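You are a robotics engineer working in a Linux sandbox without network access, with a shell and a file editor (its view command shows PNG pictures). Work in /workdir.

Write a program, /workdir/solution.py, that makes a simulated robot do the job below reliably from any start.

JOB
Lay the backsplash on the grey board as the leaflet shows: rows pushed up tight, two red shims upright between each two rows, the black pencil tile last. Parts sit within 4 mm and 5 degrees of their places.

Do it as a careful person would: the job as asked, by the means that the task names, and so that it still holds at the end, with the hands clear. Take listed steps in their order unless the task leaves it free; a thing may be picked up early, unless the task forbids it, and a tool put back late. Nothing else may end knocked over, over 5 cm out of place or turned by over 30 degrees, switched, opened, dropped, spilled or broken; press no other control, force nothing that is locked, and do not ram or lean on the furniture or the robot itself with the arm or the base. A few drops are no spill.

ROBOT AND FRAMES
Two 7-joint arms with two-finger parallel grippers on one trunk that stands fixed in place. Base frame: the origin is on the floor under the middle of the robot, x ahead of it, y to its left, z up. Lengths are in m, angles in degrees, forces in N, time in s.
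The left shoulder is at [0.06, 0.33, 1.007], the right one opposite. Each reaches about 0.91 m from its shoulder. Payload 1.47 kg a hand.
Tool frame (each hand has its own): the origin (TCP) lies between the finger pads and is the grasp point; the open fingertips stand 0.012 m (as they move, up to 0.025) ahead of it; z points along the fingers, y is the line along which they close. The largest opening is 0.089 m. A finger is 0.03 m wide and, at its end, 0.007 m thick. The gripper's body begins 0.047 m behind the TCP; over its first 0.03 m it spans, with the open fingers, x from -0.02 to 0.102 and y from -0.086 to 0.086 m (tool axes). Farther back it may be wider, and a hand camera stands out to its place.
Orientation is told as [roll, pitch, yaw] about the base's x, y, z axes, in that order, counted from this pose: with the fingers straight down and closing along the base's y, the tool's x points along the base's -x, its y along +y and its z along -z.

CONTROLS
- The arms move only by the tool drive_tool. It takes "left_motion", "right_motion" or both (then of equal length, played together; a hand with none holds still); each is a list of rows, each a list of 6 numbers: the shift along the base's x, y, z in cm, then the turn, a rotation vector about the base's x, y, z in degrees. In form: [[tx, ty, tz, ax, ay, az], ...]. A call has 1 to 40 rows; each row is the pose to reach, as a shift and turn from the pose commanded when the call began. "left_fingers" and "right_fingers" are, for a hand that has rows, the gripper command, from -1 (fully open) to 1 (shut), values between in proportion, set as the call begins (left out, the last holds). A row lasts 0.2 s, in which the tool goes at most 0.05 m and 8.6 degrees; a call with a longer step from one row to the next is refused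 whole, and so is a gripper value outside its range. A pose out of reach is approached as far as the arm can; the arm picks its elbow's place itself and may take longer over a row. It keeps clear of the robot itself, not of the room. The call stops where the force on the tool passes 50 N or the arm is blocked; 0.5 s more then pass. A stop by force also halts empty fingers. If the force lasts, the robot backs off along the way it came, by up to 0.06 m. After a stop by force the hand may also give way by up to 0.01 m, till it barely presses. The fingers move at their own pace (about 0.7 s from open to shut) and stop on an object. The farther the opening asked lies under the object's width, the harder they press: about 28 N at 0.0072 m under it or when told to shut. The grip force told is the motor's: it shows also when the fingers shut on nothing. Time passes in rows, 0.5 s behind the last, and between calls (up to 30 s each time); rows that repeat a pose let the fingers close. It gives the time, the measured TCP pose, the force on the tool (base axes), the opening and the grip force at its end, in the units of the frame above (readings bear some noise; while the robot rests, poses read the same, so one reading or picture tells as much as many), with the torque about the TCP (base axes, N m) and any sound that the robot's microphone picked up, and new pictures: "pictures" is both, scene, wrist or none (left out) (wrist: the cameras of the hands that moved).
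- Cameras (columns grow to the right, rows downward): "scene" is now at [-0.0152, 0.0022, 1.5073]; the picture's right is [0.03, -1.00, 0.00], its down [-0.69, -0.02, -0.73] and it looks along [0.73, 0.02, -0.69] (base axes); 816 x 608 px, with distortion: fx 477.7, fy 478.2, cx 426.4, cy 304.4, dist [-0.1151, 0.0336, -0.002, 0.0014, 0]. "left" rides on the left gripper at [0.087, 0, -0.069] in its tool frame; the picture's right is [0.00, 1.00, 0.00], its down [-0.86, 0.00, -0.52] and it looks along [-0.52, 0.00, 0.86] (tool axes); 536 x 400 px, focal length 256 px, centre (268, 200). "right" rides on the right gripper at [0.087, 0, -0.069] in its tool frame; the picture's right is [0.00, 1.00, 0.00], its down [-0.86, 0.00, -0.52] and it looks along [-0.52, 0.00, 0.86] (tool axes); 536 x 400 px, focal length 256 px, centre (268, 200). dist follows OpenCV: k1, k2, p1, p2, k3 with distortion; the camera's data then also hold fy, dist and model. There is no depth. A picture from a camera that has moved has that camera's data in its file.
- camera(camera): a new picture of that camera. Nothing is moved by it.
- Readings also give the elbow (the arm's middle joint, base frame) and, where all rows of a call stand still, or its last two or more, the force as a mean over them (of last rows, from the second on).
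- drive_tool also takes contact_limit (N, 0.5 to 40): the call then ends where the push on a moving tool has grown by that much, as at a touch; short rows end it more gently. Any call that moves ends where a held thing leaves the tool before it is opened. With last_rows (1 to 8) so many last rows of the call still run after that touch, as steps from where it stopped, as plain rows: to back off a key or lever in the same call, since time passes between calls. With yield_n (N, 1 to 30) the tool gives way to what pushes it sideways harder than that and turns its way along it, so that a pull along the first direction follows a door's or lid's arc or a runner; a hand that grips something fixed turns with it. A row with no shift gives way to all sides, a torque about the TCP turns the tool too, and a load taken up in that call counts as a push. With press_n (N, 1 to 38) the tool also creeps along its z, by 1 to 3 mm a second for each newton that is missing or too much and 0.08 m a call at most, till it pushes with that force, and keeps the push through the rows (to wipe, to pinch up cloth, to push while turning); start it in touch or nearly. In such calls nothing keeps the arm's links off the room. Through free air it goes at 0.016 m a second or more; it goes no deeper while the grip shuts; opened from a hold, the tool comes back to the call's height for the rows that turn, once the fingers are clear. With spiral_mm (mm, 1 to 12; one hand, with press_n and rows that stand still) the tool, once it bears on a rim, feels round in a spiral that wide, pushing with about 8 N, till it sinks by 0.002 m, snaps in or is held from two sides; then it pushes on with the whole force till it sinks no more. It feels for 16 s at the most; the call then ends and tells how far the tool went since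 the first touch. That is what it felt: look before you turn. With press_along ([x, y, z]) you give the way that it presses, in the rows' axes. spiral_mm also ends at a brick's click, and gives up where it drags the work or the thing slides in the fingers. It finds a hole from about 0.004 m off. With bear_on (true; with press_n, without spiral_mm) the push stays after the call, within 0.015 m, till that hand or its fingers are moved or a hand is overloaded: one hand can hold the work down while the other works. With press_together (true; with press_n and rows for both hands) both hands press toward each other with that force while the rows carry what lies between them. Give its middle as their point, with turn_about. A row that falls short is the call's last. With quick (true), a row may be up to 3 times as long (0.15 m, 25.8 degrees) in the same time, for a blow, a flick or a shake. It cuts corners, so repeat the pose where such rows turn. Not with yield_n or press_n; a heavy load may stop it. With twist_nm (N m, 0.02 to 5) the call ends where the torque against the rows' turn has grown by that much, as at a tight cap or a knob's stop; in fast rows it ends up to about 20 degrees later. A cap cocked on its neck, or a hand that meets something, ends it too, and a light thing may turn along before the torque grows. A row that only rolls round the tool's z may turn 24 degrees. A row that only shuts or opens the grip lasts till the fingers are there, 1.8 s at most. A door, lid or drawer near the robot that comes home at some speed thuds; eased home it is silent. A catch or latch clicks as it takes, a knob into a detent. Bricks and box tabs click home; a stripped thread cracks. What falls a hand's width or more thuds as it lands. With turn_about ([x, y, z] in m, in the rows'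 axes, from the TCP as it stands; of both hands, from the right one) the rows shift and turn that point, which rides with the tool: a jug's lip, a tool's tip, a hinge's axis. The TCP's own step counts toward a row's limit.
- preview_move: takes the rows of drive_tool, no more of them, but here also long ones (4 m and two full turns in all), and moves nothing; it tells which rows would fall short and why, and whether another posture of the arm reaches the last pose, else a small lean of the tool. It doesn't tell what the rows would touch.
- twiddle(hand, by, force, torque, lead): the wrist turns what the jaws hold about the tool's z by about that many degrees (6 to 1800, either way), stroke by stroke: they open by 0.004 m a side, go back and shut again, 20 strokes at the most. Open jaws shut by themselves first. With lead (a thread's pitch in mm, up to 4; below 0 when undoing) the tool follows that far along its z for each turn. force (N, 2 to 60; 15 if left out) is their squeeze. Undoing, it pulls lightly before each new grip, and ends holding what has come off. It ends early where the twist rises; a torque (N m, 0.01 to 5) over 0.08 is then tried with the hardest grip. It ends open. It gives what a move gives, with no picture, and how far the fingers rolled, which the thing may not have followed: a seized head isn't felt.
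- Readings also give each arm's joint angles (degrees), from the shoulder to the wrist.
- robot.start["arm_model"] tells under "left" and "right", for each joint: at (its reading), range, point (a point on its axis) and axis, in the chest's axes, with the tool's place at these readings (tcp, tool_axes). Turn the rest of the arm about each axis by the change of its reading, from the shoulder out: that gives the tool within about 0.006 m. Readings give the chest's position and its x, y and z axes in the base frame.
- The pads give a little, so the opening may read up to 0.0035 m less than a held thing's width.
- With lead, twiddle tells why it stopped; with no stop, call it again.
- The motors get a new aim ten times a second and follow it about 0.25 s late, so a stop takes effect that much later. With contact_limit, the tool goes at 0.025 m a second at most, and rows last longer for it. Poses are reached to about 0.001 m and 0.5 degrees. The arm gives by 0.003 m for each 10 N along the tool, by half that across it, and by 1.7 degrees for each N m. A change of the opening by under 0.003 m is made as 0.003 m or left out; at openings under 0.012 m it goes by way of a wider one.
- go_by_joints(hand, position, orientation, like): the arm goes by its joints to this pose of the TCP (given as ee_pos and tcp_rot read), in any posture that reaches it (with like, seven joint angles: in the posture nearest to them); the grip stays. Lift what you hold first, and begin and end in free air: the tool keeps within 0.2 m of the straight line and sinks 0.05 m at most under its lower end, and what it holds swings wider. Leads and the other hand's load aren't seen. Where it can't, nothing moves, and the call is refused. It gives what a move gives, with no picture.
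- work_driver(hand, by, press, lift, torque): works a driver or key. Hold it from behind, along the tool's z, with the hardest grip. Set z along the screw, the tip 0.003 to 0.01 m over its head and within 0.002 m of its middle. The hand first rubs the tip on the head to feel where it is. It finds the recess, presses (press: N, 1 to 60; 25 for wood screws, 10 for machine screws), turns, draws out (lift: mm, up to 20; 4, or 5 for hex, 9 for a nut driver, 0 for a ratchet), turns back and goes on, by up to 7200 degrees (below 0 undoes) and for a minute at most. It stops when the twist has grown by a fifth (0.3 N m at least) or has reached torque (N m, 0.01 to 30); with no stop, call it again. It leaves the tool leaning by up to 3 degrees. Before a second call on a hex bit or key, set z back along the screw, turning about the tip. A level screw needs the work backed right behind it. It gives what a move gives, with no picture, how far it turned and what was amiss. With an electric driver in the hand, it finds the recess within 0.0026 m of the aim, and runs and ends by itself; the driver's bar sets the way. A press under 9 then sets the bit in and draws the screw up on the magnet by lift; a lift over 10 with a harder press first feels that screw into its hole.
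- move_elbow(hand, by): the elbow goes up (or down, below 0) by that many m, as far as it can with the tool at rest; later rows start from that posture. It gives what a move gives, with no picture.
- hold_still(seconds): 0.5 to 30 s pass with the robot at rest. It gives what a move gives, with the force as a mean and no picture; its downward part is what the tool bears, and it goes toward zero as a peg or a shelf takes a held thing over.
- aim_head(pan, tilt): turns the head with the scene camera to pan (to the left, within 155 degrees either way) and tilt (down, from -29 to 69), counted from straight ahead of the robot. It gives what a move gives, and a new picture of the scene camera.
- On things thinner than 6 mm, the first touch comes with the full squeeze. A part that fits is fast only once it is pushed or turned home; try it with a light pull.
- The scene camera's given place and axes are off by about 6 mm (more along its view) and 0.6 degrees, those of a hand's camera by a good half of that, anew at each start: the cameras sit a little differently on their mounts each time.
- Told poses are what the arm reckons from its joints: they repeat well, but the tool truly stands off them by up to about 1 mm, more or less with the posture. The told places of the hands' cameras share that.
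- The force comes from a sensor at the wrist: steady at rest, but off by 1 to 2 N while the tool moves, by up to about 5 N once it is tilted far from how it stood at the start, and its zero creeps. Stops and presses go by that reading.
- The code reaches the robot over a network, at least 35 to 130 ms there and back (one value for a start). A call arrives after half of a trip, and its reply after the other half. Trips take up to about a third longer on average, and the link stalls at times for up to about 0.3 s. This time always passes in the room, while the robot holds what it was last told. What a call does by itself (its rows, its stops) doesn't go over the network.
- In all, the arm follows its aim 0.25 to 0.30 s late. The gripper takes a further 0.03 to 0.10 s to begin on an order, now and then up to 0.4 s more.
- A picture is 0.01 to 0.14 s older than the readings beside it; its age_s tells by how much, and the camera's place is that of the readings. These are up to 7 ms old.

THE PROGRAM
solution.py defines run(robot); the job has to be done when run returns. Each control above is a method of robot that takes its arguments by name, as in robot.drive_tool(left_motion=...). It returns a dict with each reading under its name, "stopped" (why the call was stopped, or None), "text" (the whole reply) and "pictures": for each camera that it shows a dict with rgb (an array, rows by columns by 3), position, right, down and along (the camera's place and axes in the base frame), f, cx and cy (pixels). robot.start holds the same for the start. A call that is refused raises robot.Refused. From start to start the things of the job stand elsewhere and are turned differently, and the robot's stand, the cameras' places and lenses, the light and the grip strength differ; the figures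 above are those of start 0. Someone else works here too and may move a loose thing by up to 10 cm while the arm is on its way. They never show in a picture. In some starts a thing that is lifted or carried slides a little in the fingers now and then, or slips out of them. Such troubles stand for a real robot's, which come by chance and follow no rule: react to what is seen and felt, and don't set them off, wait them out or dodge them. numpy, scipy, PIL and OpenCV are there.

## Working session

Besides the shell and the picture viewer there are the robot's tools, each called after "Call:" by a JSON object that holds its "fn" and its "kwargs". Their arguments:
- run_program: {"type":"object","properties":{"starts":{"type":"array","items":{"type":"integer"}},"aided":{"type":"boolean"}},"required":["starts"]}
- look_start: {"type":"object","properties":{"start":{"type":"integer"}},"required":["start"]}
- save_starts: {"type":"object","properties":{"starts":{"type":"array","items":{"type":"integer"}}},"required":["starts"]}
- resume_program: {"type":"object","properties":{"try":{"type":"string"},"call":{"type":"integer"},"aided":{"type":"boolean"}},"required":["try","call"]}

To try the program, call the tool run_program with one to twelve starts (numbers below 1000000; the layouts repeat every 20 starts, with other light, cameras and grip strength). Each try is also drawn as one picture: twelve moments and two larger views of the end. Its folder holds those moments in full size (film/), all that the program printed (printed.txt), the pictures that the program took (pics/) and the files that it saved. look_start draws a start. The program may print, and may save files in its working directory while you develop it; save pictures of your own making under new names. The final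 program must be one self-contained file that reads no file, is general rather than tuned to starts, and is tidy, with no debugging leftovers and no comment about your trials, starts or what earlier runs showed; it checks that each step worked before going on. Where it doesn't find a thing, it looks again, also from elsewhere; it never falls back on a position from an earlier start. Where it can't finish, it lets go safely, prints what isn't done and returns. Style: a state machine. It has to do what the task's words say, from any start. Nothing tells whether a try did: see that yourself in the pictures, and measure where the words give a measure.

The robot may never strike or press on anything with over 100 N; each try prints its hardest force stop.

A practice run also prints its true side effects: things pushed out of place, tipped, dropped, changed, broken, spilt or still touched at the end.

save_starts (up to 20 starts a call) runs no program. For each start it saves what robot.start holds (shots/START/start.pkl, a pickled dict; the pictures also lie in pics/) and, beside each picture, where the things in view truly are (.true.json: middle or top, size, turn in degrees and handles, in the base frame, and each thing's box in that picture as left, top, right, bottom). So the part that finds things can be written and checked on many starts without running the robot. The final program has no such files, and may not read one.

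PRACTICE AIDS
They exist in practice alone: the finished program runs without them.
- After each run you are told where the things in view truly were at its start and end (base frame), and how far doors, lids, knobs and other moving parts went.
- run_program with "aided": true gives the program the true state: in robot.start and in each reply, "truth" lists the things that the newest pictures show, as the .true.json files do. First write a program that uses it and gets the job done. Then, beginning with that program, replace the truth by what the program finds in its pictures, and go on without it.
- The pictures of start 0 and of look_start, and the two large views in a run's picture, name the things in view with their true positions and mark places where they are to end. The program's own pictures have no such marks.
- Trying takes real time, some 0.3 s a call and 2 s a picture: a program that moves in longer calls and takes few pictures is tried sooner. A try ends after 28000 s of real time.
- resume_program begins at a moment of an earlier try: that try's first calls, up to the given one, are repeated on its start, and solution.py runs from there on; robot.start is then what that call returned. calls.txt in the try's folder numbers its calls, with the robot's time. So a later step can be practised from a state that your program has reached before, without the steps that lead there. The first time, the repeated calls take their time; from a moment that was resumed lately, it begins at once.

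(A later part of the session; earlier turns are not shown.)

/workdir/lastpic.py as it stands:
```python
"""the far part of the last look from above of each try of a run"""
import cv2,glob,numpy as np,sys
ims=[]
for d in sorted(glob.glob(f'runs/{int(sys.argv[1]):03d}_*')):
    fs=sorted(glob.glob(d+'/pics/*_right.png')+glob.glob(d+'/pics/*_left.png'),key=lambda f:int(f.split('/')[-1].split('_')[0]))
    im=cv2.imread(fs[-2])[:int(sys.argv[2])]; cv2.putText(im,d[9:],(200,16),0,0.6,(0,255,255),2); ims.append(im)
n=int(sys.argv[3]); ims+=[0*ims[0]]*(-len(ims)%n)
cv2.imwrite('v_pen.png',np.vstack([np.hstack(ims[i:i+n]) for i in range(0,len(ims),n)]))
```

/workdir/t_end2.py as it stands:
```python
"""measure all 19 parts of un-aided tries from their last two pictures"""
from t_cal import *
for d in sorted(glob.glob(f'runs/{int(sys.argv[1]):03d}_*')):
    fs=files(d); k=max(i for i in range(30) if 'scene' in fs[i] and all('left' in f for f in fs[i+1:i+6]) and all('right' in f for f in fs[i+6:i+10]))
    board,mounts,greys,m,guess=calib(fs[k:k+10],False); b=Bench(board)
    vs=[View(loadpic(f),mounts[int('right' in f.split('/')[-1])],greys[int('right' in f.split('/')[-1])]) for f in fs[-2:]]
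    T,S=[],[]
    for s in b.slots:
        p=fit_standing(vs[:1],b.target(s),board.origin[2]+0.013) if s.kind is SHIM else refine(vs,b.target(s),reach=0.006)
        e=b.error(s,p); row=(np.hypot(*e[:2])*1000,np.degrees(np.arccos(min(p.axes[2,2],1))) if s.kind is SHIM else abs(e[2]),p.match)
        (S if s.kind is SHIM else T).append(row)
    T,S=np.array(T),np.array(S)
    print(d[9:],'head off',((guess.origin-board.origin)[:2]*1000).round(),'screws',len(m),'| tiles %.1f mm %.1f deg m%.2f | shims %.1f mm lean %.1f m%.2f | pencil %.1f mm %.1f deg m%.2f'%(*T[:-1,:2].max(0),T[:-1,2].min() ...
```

Call:
{"fn": "run_program", "kwargs": {"starts": [140,141,142,143,144,145,146,147,148,149]}}

```text
start 140: the program ran to its end; ended at 1033 s after 416 calls; force stops 0; side effects: none; picture: runs/043_start140/film.png
truly, at the start (base frame, m): white tile middle [0.477, 0.164, 0.745], turned -4.0 degrees; green tile middle [0.502, -0.344, 0.745], turned -3.0 degrees; blue half tile middle [0.616, -0.365, 0.745], turned -2.0 degrees; green half tile middle [0.595, 0.346, 0.745], turned -178.0 degrees; white tile middle [0.662, 0.254, 0.745], turned 9.0 degrees; white tile middle [0.477, 0.384, 0.745], turned 13.0 degrees; tile shim middle [0.765, 0.312, 0.764], turned -90.0 degrees; tile shim middle [0.765, -0.268, 0.764], turned -90.0 degrees; blue tile middle [0.629, -0.457, 0.745], turned 1.0 degrees; white tile middle [0.472, 0.301, 0.745], turned 7.0 degrees; green half tile middle [0.699, -0.303, 0.745], turned -120.0 degrees; tile shim middle [0.765, 0.25, 0.764], turned -90.0 degrees; tile shim middle [0.765, -0.33, 0.764], turned -90.0 degrees; white half tile middle [0.672, 0.342, 0.745], turned -2.0 degrees; blue tile middle [0.49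, -0.454, 0.745], turned 10.0 degrees; white tile middle [0.632, 0.142, 0.745], turned 3.0 degrees
truly, at the end (base frame, m): white tile middle [0.495, 0.041, 0.756], turned -90.0 degrees; green tile middle [0.495, -0.068, 0.756], turned 90.0 degrees; blue half tile middle [0.495, -0.149, 0.756], turned 90.0 degrees; green half tile middle [0.549, 0.07, 0.756], turned 90.0 degrees; white tile middle [0.549, -0.123, 0.756], turned -90.0 degrees; white tile middle [0.604, -0.068, 0.756], turned -90.0 degrees; tile shim middle [0.522, 0.07, 0.771], turned -90.0 degrees; tile shim middle [0.576, -0.151, 0.771], turned -90.0 degrees; blue tile middle [0.603, 0.043, 0.756], turned 90.0 degrees; white tile middle [0.549, -0.013, 0.756], turned -91.0 degrees; green half tile middle [0.603, -0.151, 0.756], turned 0.0 degrees; tile shim middle [0.576, 0.07, 0.771], turned -90.0 degrees; tile shim middle [0.522, -0.15, 0.771], turned -90.0 degrees; white half tile middle [0.658, 0.07, 0.756], turned -90.0 degrees; blue tile middle [0.657, -0.013, 0.756], turned 90.0 degrees; white tile middle [0.658, -0.123, 0.756], turned -90.0 degrees
Setback in CARRY: a part slipped from the left hand
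Setback in CARRY: a part slipped from the right hand
The backsplash is laid.

start 141: the program ran to its end; ended at 1152 s after 472 calls; force stops 0; side effects: none; picture: runs/043_start141/film.png
truly, at the start (base frame, m): white tile middle [0.34, 0.329, 0.745], turned -8.0 degrees; green tile middle [0.321, -0.18, 0.745], turned 0.0 degrees; blue half tile middle [0.417, -0.204, 0.745], turned -88.0 degrees; green half tile middle [0.46, 0.49, 0.745], turned -2.0 degrees; white tile middle [0.483, 0.414, 0.745], turned -2.0 degrees; white tile middle [0.359, 0.538, 0.745], turned 19.0 degrees; tile shim middle [0.615, 0.462, 0.764], turned -90.0 degrees; tile shim middle [0.615, -0.118, 0.764], turned -90.0 degrees; blue tile middle [0.516, -0.288, 0.745], turned 11.0 degrees; white tile middle [0.322, 0.41, 0.745], turned 6.0 degrees; green half tile middle [0.512, -0.203, 0.745], turned 159.0 degrees; tile shim middle [0.615, 0.4, 0.764], turned -90.0 degrees; tile shim middle [0.615, -0.18, 0.764], turned -90.0 degrees; white half tile middle [0.546, 0.51, 0.745], turned 4.0 degrees; blue tile middle [0.332, -0.291, 0.745], turned 11.0 degrees; white tile middle [0.495, 0.321, 0.745], turned 14.0 degrees
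truly, at the end (base frame, m): white tile middle [0.345, 0.192, 0.756], turned -90.0 degrees; green tile middle [0.345, 0.084, 0.756], turned 90.0 degrees; blue half tile middle [0.345, 0.0, 0.756], turned 0.0 degrees; green half tile middle [0.399, 0.22, 0.756], turned -90.0 degrees; white tile middle [0.399, 0.137, 0.756], turned -90.0 degrees; white tile middle [0.508, 0.028, 0.756], turned -90.0 degrees; tile shim middle [0.481, 0.22, 0.771], turned -90.0 degrees; tile shim middle [0.372, 0.0, 0.771], turned -90.0 degrees; blue tile middle [0.453, 0.193, 0.756], turned 90.0 degrees; white tile middle [0.454, 0.083, 0.756], turned -90.0 degrees; green half tile middle [0.453, 0.0, 0.756], turned -89.0 degrees; tile shim middle [0.426, 0.22, 0.771], turned -90.0 degrees; tile shim middle [0.426, 0.002, 0.771], turned -90.0 degrees; white half tile middle [0.508, 0.22, 0.756], turned -90.0 degrees; blue tile middle [0.507, 0.138, 0.756], turned 90.0 degrees; white tile middle [0.399, 0.028, 0.756], turned -90.0 degrees
The backsplash is laid.

start 142: the program ran to its end; ended at 961 s after 387 calls; force stops 0; side effects: none; picture: runs/043_start142/film.png
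truly, at the start (base frame, m): white tile middle [0.361, 0.232, 0.745], turned 10.0 degrees; green tile middle [0.35, -0.29, 0.745], turned -2.0 degrees; blue half tile middle [0.47, -0.304, 0.745], turned -7.0 degrees; green half tile middle [0.468, 0.391, 0.745], turned -16.0 degrees; white tile middle [0.509, 0.312, 0.745], turned 4.0 degrees; white tile middle [0.349, 0.418, 0.745], turned 14.0 degrees; tile shim middle [0.615, 0.362, 0.764], turned -90.0 degrees; tile shim middle [0.615, -0.218, 0.764], turned -90.0 degrees; blue tile middle [0.514, -0.406, 0.745], turned -14.0 degrees; white tile middle [0.37, 0.313, 0.745], turned -8.0 degrees; green half tile middle [0.55, -0.31, 0.745], turned 12.0 degrees; tile shim middle [0.615, 0.3, 0.764], turned -90.0 degrees; tile shim middle [0.615, -0.28, 0.764], turned -90.0 degrees; white half tile middle [0.555, 0.384, 0.745], turned -8.0 degrees; blue tile middle [0.379, -0.408, 0.745], turned -32.0 degrees; white tile middle [0.533, 0.198, 0.745], turned 0.0 degrees
truly, at the end (base frame, m): white tile middle [0.345, 0.092, 0.756], turned -90.0 degrees; green tile middle [0.345, -0.018, 0.756], turned 90.0 degrees; blue half tile middle [0.345, -0.1, 0.756], turned 90.0 degrees; green half tile middle [0.399, 0.12, 0.756], turned -90.0 degrees; white tile middle [0.4, 0.037, 0.756], turned -89.0 degrees; white tile middle [0.454, -0.017, 0.756], turned -89.0 degrees; tile shim middle [0.481, 0.12, 0.771], turned -90.0 degrees; tile shim middle [0.372, -0.1, 0.771], turned -90.0 degrees; blue tile middle [0.453, 0.093, 0.756], turned 90.0 degrees; white tile middle [0.399, -0.072, 0.756], turned -90.0 degrees; green half tile middle [0.453, -0.1, 0.756], turned 90.0 degrees; tile shim middle [0.426, 0.119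, 0.771], turned -90.0 degrees; tile shim middle [0.426, -0.1, 0.771], turned -90.0 degrees; white half tile middle [0.508, 0.12, 0.756], turned -90.0 degrees; blue tile middle [0.507, 0.038, 0.756], turned 90.0 degrees; white tile middle [0.508, -0.073, 0.756], turned -90.0 degrees
The backsplash is laid.

start 143: the program ran to its end; ended at 996 s after 409 calls; force stops 0; side effects: none; picture: runs/043_start143/film.png
truly, at the start (base frame, m): white tile middle [0.439, 0.129, 0.745], turned 6.0 degrees; green tile middle [0.455, -0.395, 0.745], turned -2.0 degrees; blue half tile middle [0.563, -0.415, 0.745], turned -19.0 degrees; green half tile middle [0.552, 0.335, 0.745], turned -19.0 degrees; white tile middle [0.582, 0.21, 0.745], turned 14.0 degrees; white tile middle [0.434, 0.315, 0.745], turned 16.0 degrees; tile shim middle [0.715, 0.262, 0.764], turned -90.0 degrees; tile shim middle [0.715, -0.318, 0.764], turned -90.0 degrees; blue tile middle [0.574, -0.517, 0.745], turned -4.0 degrees; white tile middle [0.431, 0.216, 0.745], turned -2.0 degrees; green half tile middle [0.635, -0.415, 0.745], turned -2.0 degrees; tile shim middle [0.715, 0.2, 0.764], turned -90.0 degrees; tile shim middle [0.715, -0.38, 0.764], turned -90.0 degrees; white half tile middle [0.633, 0.291, 0.745], turned 4.0 degrees; blue tile middle [0.438, -0.484, 0.745], turned 7.0 degrees; white tile middle [0.571, 0.097, 0.745], turned 8.0 degrees
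truly, at the end (base frame, m): white tile middle [0.445, -0.01, 0.756], turned -90.0 degrees; green tile middle [0.445, -0.118, 0.756], turned 90.0 degrees; blue half tile middle [0.445, -0.201, 0.756], turned 90.0 degrees; green half tile middle [0.499, 0.02, 0.756], turned -90.0 degrees; white tile middle [0.5, -0.064, 0.756], turned -90.0 degrees; white tile middle [0.554, -0.119, 0.756], turned -89.0 degrees; tile shim middle [0.581, 0.02, 0.771], turned -90.0 degrees; tile shim middle [0.472, -0.201, 0.771], turned -90.0 degrees; blue tile middle [0.607, -0.062, 0.756], turned 90.0 degrees; white tile middle [0.499, -0.173, 0.756], turned -90.0 degrees; green half tile middle [0.553, -0.201, 0.756], turned 90.0 degrees; tile shim middle [0.526, 0.02, 0.771], turned -90.0 degrees; tile shim middle [0.526, -0.201, 0.771], turned -90.0 degrees; white half tile middle [0.608, 0.02, 0.756], turned -90.0 degrees; blue tile middle [0.553, -0.009, 0.756], turned 90.0 degrees; white tile middle [0.608, -0.173, 0.756], turned -90.0 degrees
The backsplash is laid.

start 144: the program ran to its end; ended at 1150 s after 466 calls; force stops 0; side effects: none; picture: runs/043_start144/film.png
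truly, at the start (base frame, m): white tile middle [0.351, 0.124, 0.745], turned -2.0 degrees; green tile middle [0.347, -0.367, 0.745], turned -21.0 degrees; blue half tile middle [0.47, -0.372, 0.745], turned 5.0 degrees; green half tile middle [0.446, 0.294, 0.745], turned 20.0 degrees; white tile middle [0.499, 0.203, 0.745], turned 2.0 degrees; white tile middle [0.328, 0.315, 0.745], turned -16.0 degrees; tile shim middle [0.615, 0.262, 0.764], turned -90.0 degrees; tile shim middle [0.615, -0.318, 0.764], turned -90.0 degrees; blue tile middle [0.519, -0.504, 0.745], turned 2.0 degrees; white tile middle [0.34, 0.21, 0.745], turned -3.0 degrees; green half tile middle [0.545, -0.422, 0.745], turned -17.0 degrees; tile shim middle [0.615, 0.2, 0.764], turned -90.0 degrees; tile shim middle [0.615, -0.38, 0.764], turned -90.0 degrees; white half tile middle [0.526, 0.282, 0.745], turned 6.0 degrees; blue tile middle [0.372, -0.474, 0.745], turned -8.0 degrees; white tile middle [0.517, 0.095, 0.745], turned 2.0 degrees
truly, at the end (base frame, m): white tile middle [0.345, -0.009, 0.756], turned -90.0 degrees; green tile middle [0.345, -0.116, 0.756], turned 90.0 degrees; blue half tile middle [0.345, -0.199, 0.756], turned 90.0 degrees; green half tile middle [0.399, 0.02, 0.756], turned -90.0 degrees; white tile middle [0.399, -0.173, 0.756], turned -90.0 degrees; white tile middle [0.453, -0.118, 0.756], turned -89.0 degrees; tile shim middle [0.481, 0.021, 0.771], turned -90.0 degrees; tile shim middle [0.372, -0.2, 0.771], turned -90.0 degrees; blue tile middle [0.507, -0.061, 0.756], turned 90.0 degrees; white tile middle [0.399, -0.062, 0.756], turned -90.0 degrees; green half tile middle [0.453, -0.2, 0.756], turned 90.0 degrees; tile shim middle [0.426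, 0.02, 0.771], turned -90.0 degrees; tile shim middle [0.426, -0.2, 0.771], turned -90.0 degrees; white half tile middle [0.508, 0.02, 0.756], turned -90.0 degrees; blue tile middle [0.453, -0.008, 0.756], turned 90.0 degrees; white tile middle [0.508, -0.173, 0.756], turned -90.0 degrees
Setback in GRIP: the fingers missed the blue tile
The backsplash is laid.

start 145: the program ran to its end; ended at 1060 s after 419 calls; force stops 0; side effects: none; picture: runs/043_start145/film.png
truly, at the start (base frame, m): white tile middle [0.484, 0.155, 0.745], turned -3.0 degrees; green tile middle [0.497, -0.327, 0.745], turned 153.0 degrees; blue half tile middle [0.609, -0.29, 0.745], turned 3.0 degrees; green half tile middle [0.614, 0.336, 0.745], turned -5.0 degrees; white tile middle [0.63, 0.255, 0.745], turned 12.0 degrees; white tile middle [0.508, 0.388, 0.745], turned -14.0 degrees; tile shim middle [0.765, 0.312, 0.764], turned -90.0 degrees; tile shim middle [0.765, -0.268, 0.764], turned -90.0 degrees; blue tile middle [0.661, -0.45, 0.745], turned -12.0 degrees; white tile middle [0.498, 0.264, 0.745], turned 5.0 degrees; green half tile middle [0.68, -0.359, 0.745], turned -1.0 degrees; tile shim middle [0.765, 0.25, 0.764], turned -90.0 degrees; tile shim middle [0.765, -0.33, 0.764], turned -90.0 degrees; white half tile middle [0.688, 0.354, 0.745], turned -7.0 degrees; blue tile middle [0.521, -0.468, 0.745], turned 19.0 degrees; white tile middle [0.646, 0.163, 0.745], turned 0.0 degrees
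truly, at the end (base frame, m): white tile middle [0.658, -0.122, 0.756], turned -90.0 degrees; green tile middle [0.495, -0.066, 0.756], turned -90.0 degrees; blue half tile middle [0.495, -0.149, 0.756], turned 180.0 degrees; green half tile middle [0.549, 0.068, 0.756], turned -90.0 degrees; white tile middle [0.549, -0.013, 0.756], turned -89.0 degrees; white tile middle [0.603, -0.068, 0.756], turned -90.0 degrees; tile shim middle [0.522, 0.069, 0.771], turned -90.0 degrees; tile shim middle [0.576, -0.15, 0.771], turned -90.0 degrees; blue tile middle [0.603, 0.043, 0.756], turned 90.0 degrees; white tile middle [0.549, -0.123, 0.756], turned -90.0 degrees; green half tile middle [0.603, -0.149, 0.756], turned 90.0 degrees; tile shim middle [0.576, 0.069, 0.771], turned -90.0 degrees; tile shim middle [0.522, -0.15, 0.771], turned -90.0 degrees; white half tile middle [0.658, 0.069, 0.756], turned -90.0 degrees; blue tile middle [0.657, -0.012, 0.756], turned 90.0 degrees; white tile middle [0.495, 0.041, 0.756], turned -90.0 degrees
Setback in CARRY: a part slipped from the right hand
Setback in CARRY: a part slipped from the left hand
The backsplash is laid.

start 146: the program ran to its end; ended at 985 s after 394 calls; force stops 0; side effects: none; picture: runs/043_start146/film.png
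truly, at the start (base frame, m): white tile middle [0.498, 0.183, 0.745], turned 0.0 degrees; green tile middle [0.517, -0.338, 0.745], turned 2.0 degrees; blue half tile middle [0.616, -0.332, 0.745], turned -83.0 degrees; green half tile middle [0.582, 0.387, 0.745], turned -17.0 degrees; white tile middle [0.667, 0.264, 0.745], turned 4.0 degrees; white tile middle [0.478, 0.379, 0.745], turned -166.0 degrees; tile shim middle [0.765, 0.312, 0.764], turned -90.0 degrees; tile shim middle [0.765, -0.268, 0.764], turned -90.0 degrees; blue tile middle [0.668, -0.436, 0.745], turned 0.0 degrees; white tile middle [0.521, 0.261, 0.745], turned -9.0 degrees; green half tile middle [0.693, -0.337, 0.745], turned -148.0 degrees; tile shim middle [0.765, 0.25, 0.764], turned -90.0 degrees; tile shim middle [0.765, -0.33, 0.764], turned -90.0 degrees; white half tile middle [0.695, 0.366, 0.745], turned 6.0 degrees; blue tile middle [0.539, -0.476, 0.745], turned -25.0 degrees; white tile middle [0.679, 0.166, 0.745], turned -2.0 degrees
truly, at the end (base frame, m): white tile middle [0.495, 0.042, 0.756], turned -90.0 degrees; green tile middle [0.495, -0.068, 0.756], turned 90.0 degrees; blue half tile middle [0.495, -0.15, 0.756], turned 0.0 degrees; green half tile middle [0.549, 0.07, 0.756], turned -90.0 degrees; white tile middle [0.605, -0.069, 0.756], turned -91.0 degrees; white tile middle [0.658, -0.122, 0.756], turned 90.0 degrees; tile shim middle [0.522, 0.07, 0.771], turned -90.0 degrees; tile shim middle [0.576, -0.151, 0.771], turned -90.0 degrees; blue tile middle [0.603, 0.043, 0.756], turned 90.0 degrees; white tile middle [0.55, -0.012, 0.756], turned -91.0 degrees; green half tile middle [0.603, -0.15, 0.756], turned -90.0 degrees; tile shim middle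 [0.576, 0.071, 0.771], turned -90.0 degrees; tile shim middle [0.522, -0.151, 0.771], turned -90.0 degrees; white half tile middle [0.658, 0.069, 0.756], turned -90.0 degrees; blue tile middle [0.657, -0.014, 0.756], turned 90.0 degrees; white tile middle [0.549, -0.123, 0.756], turned -90.0 degrees
Setback in CARRY: a part slipped from the left hand
The backsplash is laid.

start 147: the program ran to its end; ended at 1098 s after 443 calls; force stops 0; side effects: none; picture: runs/043_start147/film.png
truly, at the start (base frame, m): white tile middle [0.434, 0.222, 0.745], turned -4.0 degrees; green tile middle [0.446, -0.262, 0.745], turned 24.0 degrees; blue half tile middle [0.554, -0.255, 0.745], turned 29.0 degrees; green half tile middle [0.553, 0.393, 0.745], turned 16.0 degrees; white tile middle [0.593, 0.314, 0.745], turned 0.0 degrees; white tile middle [0.441, 0.394, 0.745], turned -2.0 degrees; tile shim middle [0.715, 0.362, 0.764], turned -90.0 degrees; tile shim middle [0.715, -0.218, 0.764], turned -90.0 degrees; blue tile middle [0.618, -0.402, 0.745], turned 20.0 degrees; white tile middle [0.465, 0.322, 0.745], turned 0.0 degrees; green half tile middle [0.632, -0.263, 0.745], turned -7.0 degrees; tile shim middle [0.715, 0.3, 0.764], turned -90.0 degrees; tile shim middle [0.715, -0.28, 0.764], turned -90.0 degrees; white half tile middle [0.654, 0.385, 0.745], turned -14.0 degrees; blue tile middle [0.461, -0.367, 0.745], turned 7.0 degrees; white tile middle [0.594, 0.218, 0.745], turned -25.0 degrees
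truly, at the end (base frame, m): white tile middle [0.445, 0.092, 0.756], turned -90.0 degrees; green tile middle [0.445, -0.017, 0.756], turned 90.0 degrees; blue half tile middle [0.445, -0.099, 0.756], turned 90.0 degrees; green half tile middle [0.499, 0.12, 0.756], turned -90.0 degrees; white tile middle [0.553, -0.019, 0.756], turned -90.0 degrees; white tile middle [0.608, -0.073, 0.756], turned -90.0 degrees; tile shim middle [0.581, 0.121, 0.771], turned -90.0 degrees; tile shim middle [0.472, -0.1, 0.771], turned -90.0 degrees; blue tile middle [0.607, 0.038, 0.756], turned 90.0 degrees; white tile middle [0.5, 0.037, 0.756], turned -90.0 degrees; green half tile middle [0.553, -0.101, 0.756], turned 90.0 degrees; tile shim middle [0.526, 0.121, 0.771], turned -90.0 degrees; tile shim middle [0.526, -0.1, 0.771], turned -90.0 degrees; white half tile middle [0.608, 0.12, 0.756], turned -90.0 degrees; blue tile middle [0.553, 0.093, 0.756], turned 90.0 degrees; white tile middle [0.499, -0.072, 0.756], turned -90.0 degrees
The backsplash is laid.

start 148: the program ran to its end; ended at 1033 s after 424 calls; force stops 0; side effects: none; picture: runs/043_start148/film.png
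truly, at the start (base frame, m): white tile middle [0.356, 0.266, 0.745], turned 4.0 degrees; green tile middle [0.358, -0.247, 0.745], turned 5.0 degrees; blue half tile middle [0.46, -0.24, 0.745], turned 0.0 degrees; green half tile middle [0.465, 0.449, 0.745], turned 21.0 degrees; white tile middle [0.481, 0.353, 0.745], turned -1.0 degrees; white tile middle [0.348, 0.483, 0.745], turned -9.0 degrees; tile shim middle [0.615, 0.412, 0.764], turned -90.0 degrees; tile shim middle [0.615, -0.168, 0.764], turned -90.0 degrees; blue tile middle [0.515, -0.321, 0.745], turned 17.0 degrees; white tile middle [0.337, 0.363, 0.745], turned 15.0 degrees; green half tile middle [0.55, -0.236, 0.745], turned 1.0 degrees; tile shim middle [0.615, 0.35, 0.764], turned -90.0 degrees; tile shim middle [0.615, -0.23, 0.764], turned -90.0 degrees; white half tile middle [0.547, 0.459, 0.745], turned -11.0 degrees; blue tile middle [0.353, -0.341, 0.745], turned -30.0 degrees; white tile middle [0.515, 0.258, 0.745], turned 0.0 degrees
truly, at the end (base frame, m): white tile middle [0.345, 0.142, 0.756], turned -90.0 degrees; green tile middle [0.345, 0.033, 0.756], turned 90.0 degrees; blue half tile middle [0.345, -0.05, 0.756], turned 90.0 degrees; green half tile middle [0.399, 0.17, 0.756], turned -90.0 degrees; white tile middle [0.399, -0.023, 0.756], turned -90.0 degrees; white tile middle [0.454, 0.032, 0.756], turned -90.0 degrees; tile shim middle [0.481, 0.17, 0.771], turned -90.0 degrees; tile shim middle [0.372, -0.049, 0.771], turned -90.0 degrees; blue tile middle [0.453, 0.142, 0.756], turned 90.0 degrees; white tile middle [0.399, 0.086, 0.756], turned -90.0 degrees; green half tile middle [0.453, -0.05, 0.756], turned 0.0 degrees; tile shim middle [0.426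, 0.171, 0.771], turned -90.0 degrees; tile shim middle [0.426, -0.05, 0.771], turned -90.0 degrees; white half tile middle [0.508, 0.17, 0.756], turned -90.0 degrees; blue tile middle [0.508, 0.087, 0.756], turned 90.0 degrees; white tile middle [0.508, -0.023, 0.756], turned -90.0 degrees
Setback in GRIP: the fingers met something beside the blue half tile
The backsplash is laid.

start 149: the program ran to its end; ended at 1076 s after 432 calls; force stops 0; side effects: none; picture: runs/043_start149/film.png
truly, at the start (base frame, m): white tile middle [0.359, 0.226, 0.745], turned -11.0 degrees; green tile middle [0.359, -0.273, 0.745], turned 6.0 degrees; blue half tile middle [0.463, -0.268, 0.745], turned 15.0 degrees; green half tile middle [0.461, 0.433, 0.745], turned -17.0 degrees; white tile middle [0.527, 0.321, 0.745], turned 0.0 degrees; white tile middle [0.355, 0.4, 0.745], turned 17.0 degrees; tile shim middle [0.615, 0.362, 0.764], turned -90.0 degrees; tile shim middle [0.615, -0.218, 0.764], turned -90.0 degrees; blue tile middle [0.518, -0.397, 0.745], turned 8.0 degrees; white tile middle [0.341, 0.316, 0.745], turned 0.0 degrees; green half tile middle [0.548, -0.281, 0.745], turned 2.0 degrees; tile shim middle [0.615, 0.3, 0.764], turned -90.0 degrees; tile shim middle [0.615, -0.28, 0.764], turned -90.0 degrees; white half tile middle [0.545, 0.418, 0.745], turned 7.0 degrees; blue tile middle [0.357, -0.368, 0.745], turned -20.0 degrees; white tile middle [0.505, 0.23, 0.745], turned -7.0 degrees
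truly, at the end (base frame, m): white tile middle [0.345, 0.091, 0.756], turned -90.0 degrees; green tile middle [0.345, -0.017, 0.756], turned 90.0 degrees; blue half tile middle [0.345, -0.099, 0.756], turned 90.0 degrees; green half tile middle [0.399, 0.119, 0.756], turned -90.0 degrees; white tile middle [0.454, -0.019, 0.756], turned -90.0 degrees; white tile middle [0.508, -0.073, 0.756], turned -90.0 degrees; tile shim middle [0.481, 0.12, 0.771], turned -90.0 degrees; tile shim middle [0.372, -0.1, 0.771], turned -90.0 degrees; blue tile middle [0.508, 0.037, 0.756], turned 90.0 degrees; white tile middle [0.399, 0.036, 0.756], turned -90.0 degrees; green half tile middle [0.453, -0.1, 0.756], turned 90.0 degrees; tile shim middle [0.426, 0.12, 0.771], turned -90.0 degrees; tile shim middle [0.426, -0.1, 0.771], turned -90.0 degrees; white half tile middle [0.508, 0.12, 0.756], turned -90.0 degrees; blue tile middle [0.453, 0.093, 0.756], turned 90.0 degrees; white tile middle [0.399, -0.073, 0.756], turned -90.0 degrees
The backsplash is laid.
```

```bash
cd /workdir && ls runs/043_start140; cat t_fin2.py | head -40; python3 t_end2.py 043; python3 lastpic.py 043 310 3; ls -la v_pen.png
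```

```text
calls.txt
film
film.png
pics
printed.txt
solution.py
"""true final errors against the leaflet's places (aided runs)"""
from rp import *
def place(s):
    u=0.025+0.055*s.row if s.kind is not SHIM else 0.055*s.row-0.0025
    return np.array([u,s.v])
allv=[]
for d in sorted(sum([glob.glob(f'runs/{int(r):03d}_*') for r in sys.argv[1:]],[])):
    pr=open(d+'/printed.txt').read()
    if 'is laid' not in pr: print(d,pr[:200])
    rec=pickle.load(open(d+'/rec.pkl','rb')); o=rec['board'][0]; true=np.append(o[:2].round(2),0.751); b=Bench(Frame(true,np.eye(3)))
    ns=sorted(rec['views'])[-2:]; E={}
    for n in ns:
        for t in rec['views'][n]['truth']:
            c=np.array(t['centre'])-true
            S=[s for s in b.slots if s.kind.name in t['name']]
            if not S: continue
            s=min(S,key=lambda s:np.linalg.norm(place(s)-c[:2]))
            e=(c[:2]-place(s))*1000
            if np.linalg.norm(e)<12: E[s]=(e[0],e[1],wrap(t['yaw'],90),t['tilt'])
    a=np.array(list(E.values())); allv+=[(s.row,s.v,s.kind is SHIM,*e) for s,e in E.items()]
    print(d[5:],'n',len(a),'u',a[:,0].min().round(1),a[:,0].max().round(1),'v',a[:,1].min().round(1),a[:,1].max().round(1),'dist %.1f'%np.hypot(a[:,0],a[:,1]).max(),'yaw',abs(a[:,2]).max(),'tilt',a[:,3].max())
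a=np.array(allv,float)
for row in range(4):
    for name,m in (('end',(abs(a[:,1])>0.05)&(a[:,2]==0)),('mid',abs(a[:,1])<0.05),('shim',a[:,2]==1)):
        m=m&(a[:,0]==row)
        if m.any(): print(row,name,m.sum(),'u mean %.2f sd %.2f min %.1f max %.1f'%(a[m,3].mean(),a[m,3].std(),a[m,3].min(),a[m,3].max()),'v rms %.2f max %.1f'%(np.sqrt((a[m,4]**2).mean()),abs(a[m,4]).max()),'dist max %.1f'%np.hypot(a[m,3],a[m,4]).max())
print(np.sort(np.hypot(a[:,3],a[:,4]))[-12:].round(1))
start140 head off [1. 7.] screws 36 | tiles 3.1 mm 0.6 deg m0.73 | shims 1.0 mm lean 0.7 m1.00 | pencil 0.8 mm 0.1 deg m0.84
start141 head off [7. 3.] screws 36 | tiles 3.9 mm 0.6 deg m0.73 | shims 3.2 mm lean 0.9 m0.95 | pencil 1.2 mm 0.1 deg m0.83
start142 head off [ 6. 16.] screws 36 | tiles 2.4 mm 1.0 deg m0.69 | shims 0.9 mm lean 1.7 m1.00 | pencil 0.4 mm 0.0 deg m0.80
start143 head off [-8. -8.] screws 36 | tiles 3.0 mm 0.9 deg m0.69 | shims 1.4 mm lean 2.2 m0.73 | pencil 0.1 mm 0.0 deg m0.87
start144 head off [7. 4.] screws 36 | tiles 2.9 mm 1.2 deg m0.71 | shims 1.3 mm lean 1.6 m0.93 | pencil 1.7 mm 0.0 deg m0.83
start145 head off [6. 7.] screws 35 | tiles 2.0 mm 0.9 deg m0.71 | shims 1.1 mm lean 3.6 m0.68 | pencil 1.3 mm 0.0 deg m0.80
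start146 head off [20.  2.] screws 36 | tiles 4.0 mm 1.0 deg m0.72 | shims 1.2 mm lean 2.5 m0.66 | pencil 0.9 mm 0.0 deg m0.89
start147 head off [11.  0.] screws 36 | tiles 3.0 mm 0.5 deg m0.71 | shims 1.9 mm lean 1.5 m1.00 | pencil 0.1 mm 0.0 deg m0.91
start148 head off [11.  4.] screws 36 | tiles 2.7 mm 0.8 deg m0.72 | shims 1.0 mm lean 1.3 m0.98 | pencil 0.2 mm 0.0 deg m0.99
start149 head off [ 3. -3.] screws 36 | tiles 3.7 mm 0.6 deg m0.73 | shims 0.8 mm lean 1.7 m0.66 | pencil 0.5 mm 0.0 deg m0.96
-rw-r--r-- 1 agent agent 2176339 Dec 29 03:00 v_pen.png
```

View /workdir/runs/043_start145/film.png

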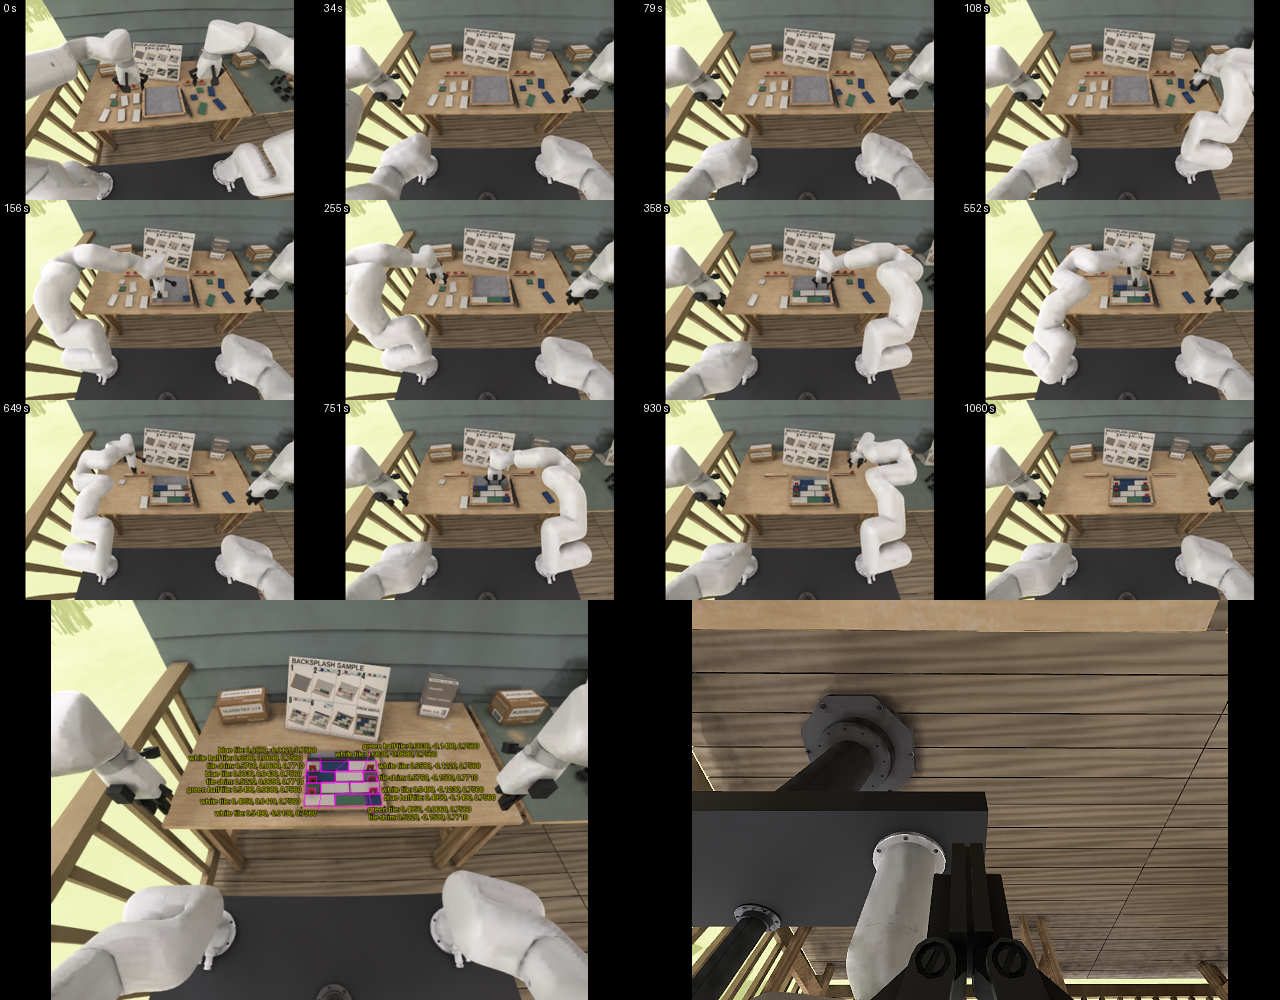

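```bash
cd /workdir && cat > t_true.py <<'EOF'
import numpy as np, sys
# true end places as told by run_program, in its order: kind x y yaw (mm)
D={
140:(470,-40,"W495,41,-90 G495,-68,90 b495,-149,90 g549,70,90 W549,-123,-90 W604,-68,-90 S522,70,-90 S576,-151,-90 B603,43,90 W549,-13,-91 g603,-151,0 S576,70,-90 S522,-150,-90 w658,70,-90 B657,-13,90 W658,-123,-90"),
141:(320,110,"W345,192,-90 G345,84,90 b345,0,0 g399,220,-90 W399,137,-90 W508,28,-90 S481,220,-90 S372,0,-90 B453,193,90 W454,83,-90 g453,0,-89 S426,220,-90 S426,2,-90 w508,220,-90 B507,138,90 W399,28,-90"),
142:(320,10,"W345,92,-90 G345,-18,90 b345,-100,90 g399,120,-90 W400,37,-89 W454,-17,-89 S481,120,-90 S372,-100,-90 B453,93,90 W399,-72,-90 g453,-100,90 S426,119,-90 S426,-100,-90 w508,120,-90 B507,38,90 W508,-73,-90"),
143:(420,-90,"W445,-10,-90 G445,-118,90 b445,-201,90 g499,20,-90 W500,-64,-90 W554,-119,-89 S581,20,-90 S472,-201,-90 B607,-62,90 W499,-173,-90 g553,-201,90 S526,20,-90 S526,-201,-90 w608,20,-90 B553,-9,90 W608,-173,-90"),
144:(320,-90,"W345,-9,-90 G345,-116,90 b345,-199,90 g399,20,-90 W399,-173,-90 W453,-118,-89 S481,21,-90 S372,-200,-90 B507,-61,90 W399,-62,-90 g453,-200,90 S426,20,-90 S426,-200,-90 w508,20,-90 B453,-8,90 W508,-173,-90"),
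145:(470,-40,"W658,-122,-90 G495,-66,-90 b495,-149,180 g549,68,-90 W549,-13,-89 W603,-68,-90 S522,69,-90 S576,-150,-90 B603,43,90 W549,-123,-90 g603,-149,90 S576,69,-90 S522,-150,-90 w658,69,-90 B657,-12,90 W495,41,-90"),
146:(470,-40,"W495,42,-90 G495,-68,90 b495,-150,0 g549,70,-90 W605,-69,-91 W658,-122,90 S522,70,-90 S576,-151,-90 B603,43,90 W550,-12,-91 g603,-150,-90 S576,71,-90 S522,-151,-90 w658,69,-90 B657,-14,90 W549,-123,-90"),
147:(420,10,"W445,92,-90 G445,-17,90 b445,-99,90 g499,120,-90 W553,-19,-90 W608,-73,-90 S581,121,-90 S472,-100,-90 B607,38,90 W500,37,-90 g553,-101,90 S526,121,-90 S526,-100,-90 w608,120,-90 B553,93,90 W499,-72,-90"),
148:(320,60,"W345,142,-90 G345,33,90 b345,-50,90 g399,170,-90 W399,-23,-90 W454,32,-90 S481,170,-90 S372,-49,-90 B453,142,90 W399,86,-90 g453,-50,0 S426,171,-90 S426,-50,-90 w508,170,-90 B508,87,90 W508,-23,-90"),
149:(320,10,"W345,91,-90 G345,-17,90 b345,-99,90 g399,119,-90 W454,-19,-90 W508,-73,-90 S481,120,-90 S372,-100,-90 B508,37,90 W399,36,-90 g453,-100,90 S426,120,-90 S426,-100,-90 w508,120,-90 B453,93,90 W399,-73,-90"),
}
P=[("W",25,82.5),("G",25,-27.5),("b",25,-110),("g",80,110),("W",80,27.5),("W",80,-82.5),("B",135,82.5),("W",135,-27.5),("g",135,-110),("w",190,110),("B",190,27.5),("W",190,-82.5)]+[("S",u,v) for u in (52.5,107.5,162.5) for v in (110,-110)]
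for s,(x0,yc,t) in D.items():
    used=set(); worst=(0,); yaw=0
    for item in t.split():
        k=item[0]; x,y,a=map(float,item[1:].split(','))
        p=min((p for p in P if p[0]==k),key=lambda p:np.hypot(x-x0-p[1],y-yc-p[2])); assert p not in used; used.add(p)
        worst=max(worst,(round(float(np.hypot(x-x0-p[1],y-yc-p[2])),1),p)); per=90 if k in "bgw" else 180
        yaw=max(yaw,abs((a-90+per/2)%per-per/2))
    print(s,len(used),'worst',worst,'yaw',yaw)
EOF
python3 t_true.py; cat t_end2.py
```

```text
140 16 worst (3.0, ('B', 190, 27.5)) yaw 1.0
141 16 worst (3.0, ('B', 190, 27.5)) yaw 1.0
142 16 worst (3.0, ('B', 190, 27.5)) yaw 1.0
143 16 worst (3.0, ('B', 190, 27.5)) yaw 1.0
144 16 worst (3.4, ('B', 190, 27.5)) yaw 1.0
145 16 worst (3.0, ('B', 190, 27.5)) yaw 1.0
146 16 worst (3.4, ('B', 190, 27.5)) yaw 1.0
147 16 worst (3.0, ('B', 190, 27.5)) yaw 0
148 16 worst (2.1, ('W', 190, -82.5)) yaw 0
149 16 worst (2.1, ('W', 190, -82.5)) yaw 0
"""measure all 19 parts of un-aided tries from their last two pictures"""
from t_cal import *
for d in sorted(glob.glob(f'runs/{int(sys.argv[1]):03d}_*')):
    fs=files(d); k=max(i for i in range(30) if 'scene' in fs[i] and all('left' in f for f in fs[i+1:i+6]) and all('right' in f for f in fs[i+6:i+10]))
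    board,mounts,greys,m,guess=calib(fs[k:k+10],False); b=Bench(board)
    vs=[View(loadpic(f),mounts[int('right' in f.split('/')[-1])],greys[int('right' in f.split('/')[-1])]) for f in fs[-2:]]
    T,S=[],[]
    for s in b.slots:
        p=fit_standing(vs[:1],b.target(s),board.origin[2]+0.013) if s.kind is SHIM else refine(vs,b.target(s),reach=0.006)
        e=b.error(s,p); row=(np.hypot(*e[:2])*1000,np.degrees(np.arccos(min(p.axes[2,2],1))) if s.kind is SHIM else abs(e[2]),p.match)
        (S if s.kind is SHIM else T).append(row)
    T,S=np.array(T),np.array(S)
    print(d[9:],'head off',((guess.origin-board.origin)[:2]*1000).round(),'screws',len(m),'| tiles %.1f mm %.1f deg m%.2f | shims %.1f mm lean %.1f m%.2f | pencil %.1f mm %.1f deg m%.2f'%(*T[:-1,:2].max(0),T[:-1,2].min(),*S[:,:2].max(0),S[:,2].min(),*T[-1]))
```

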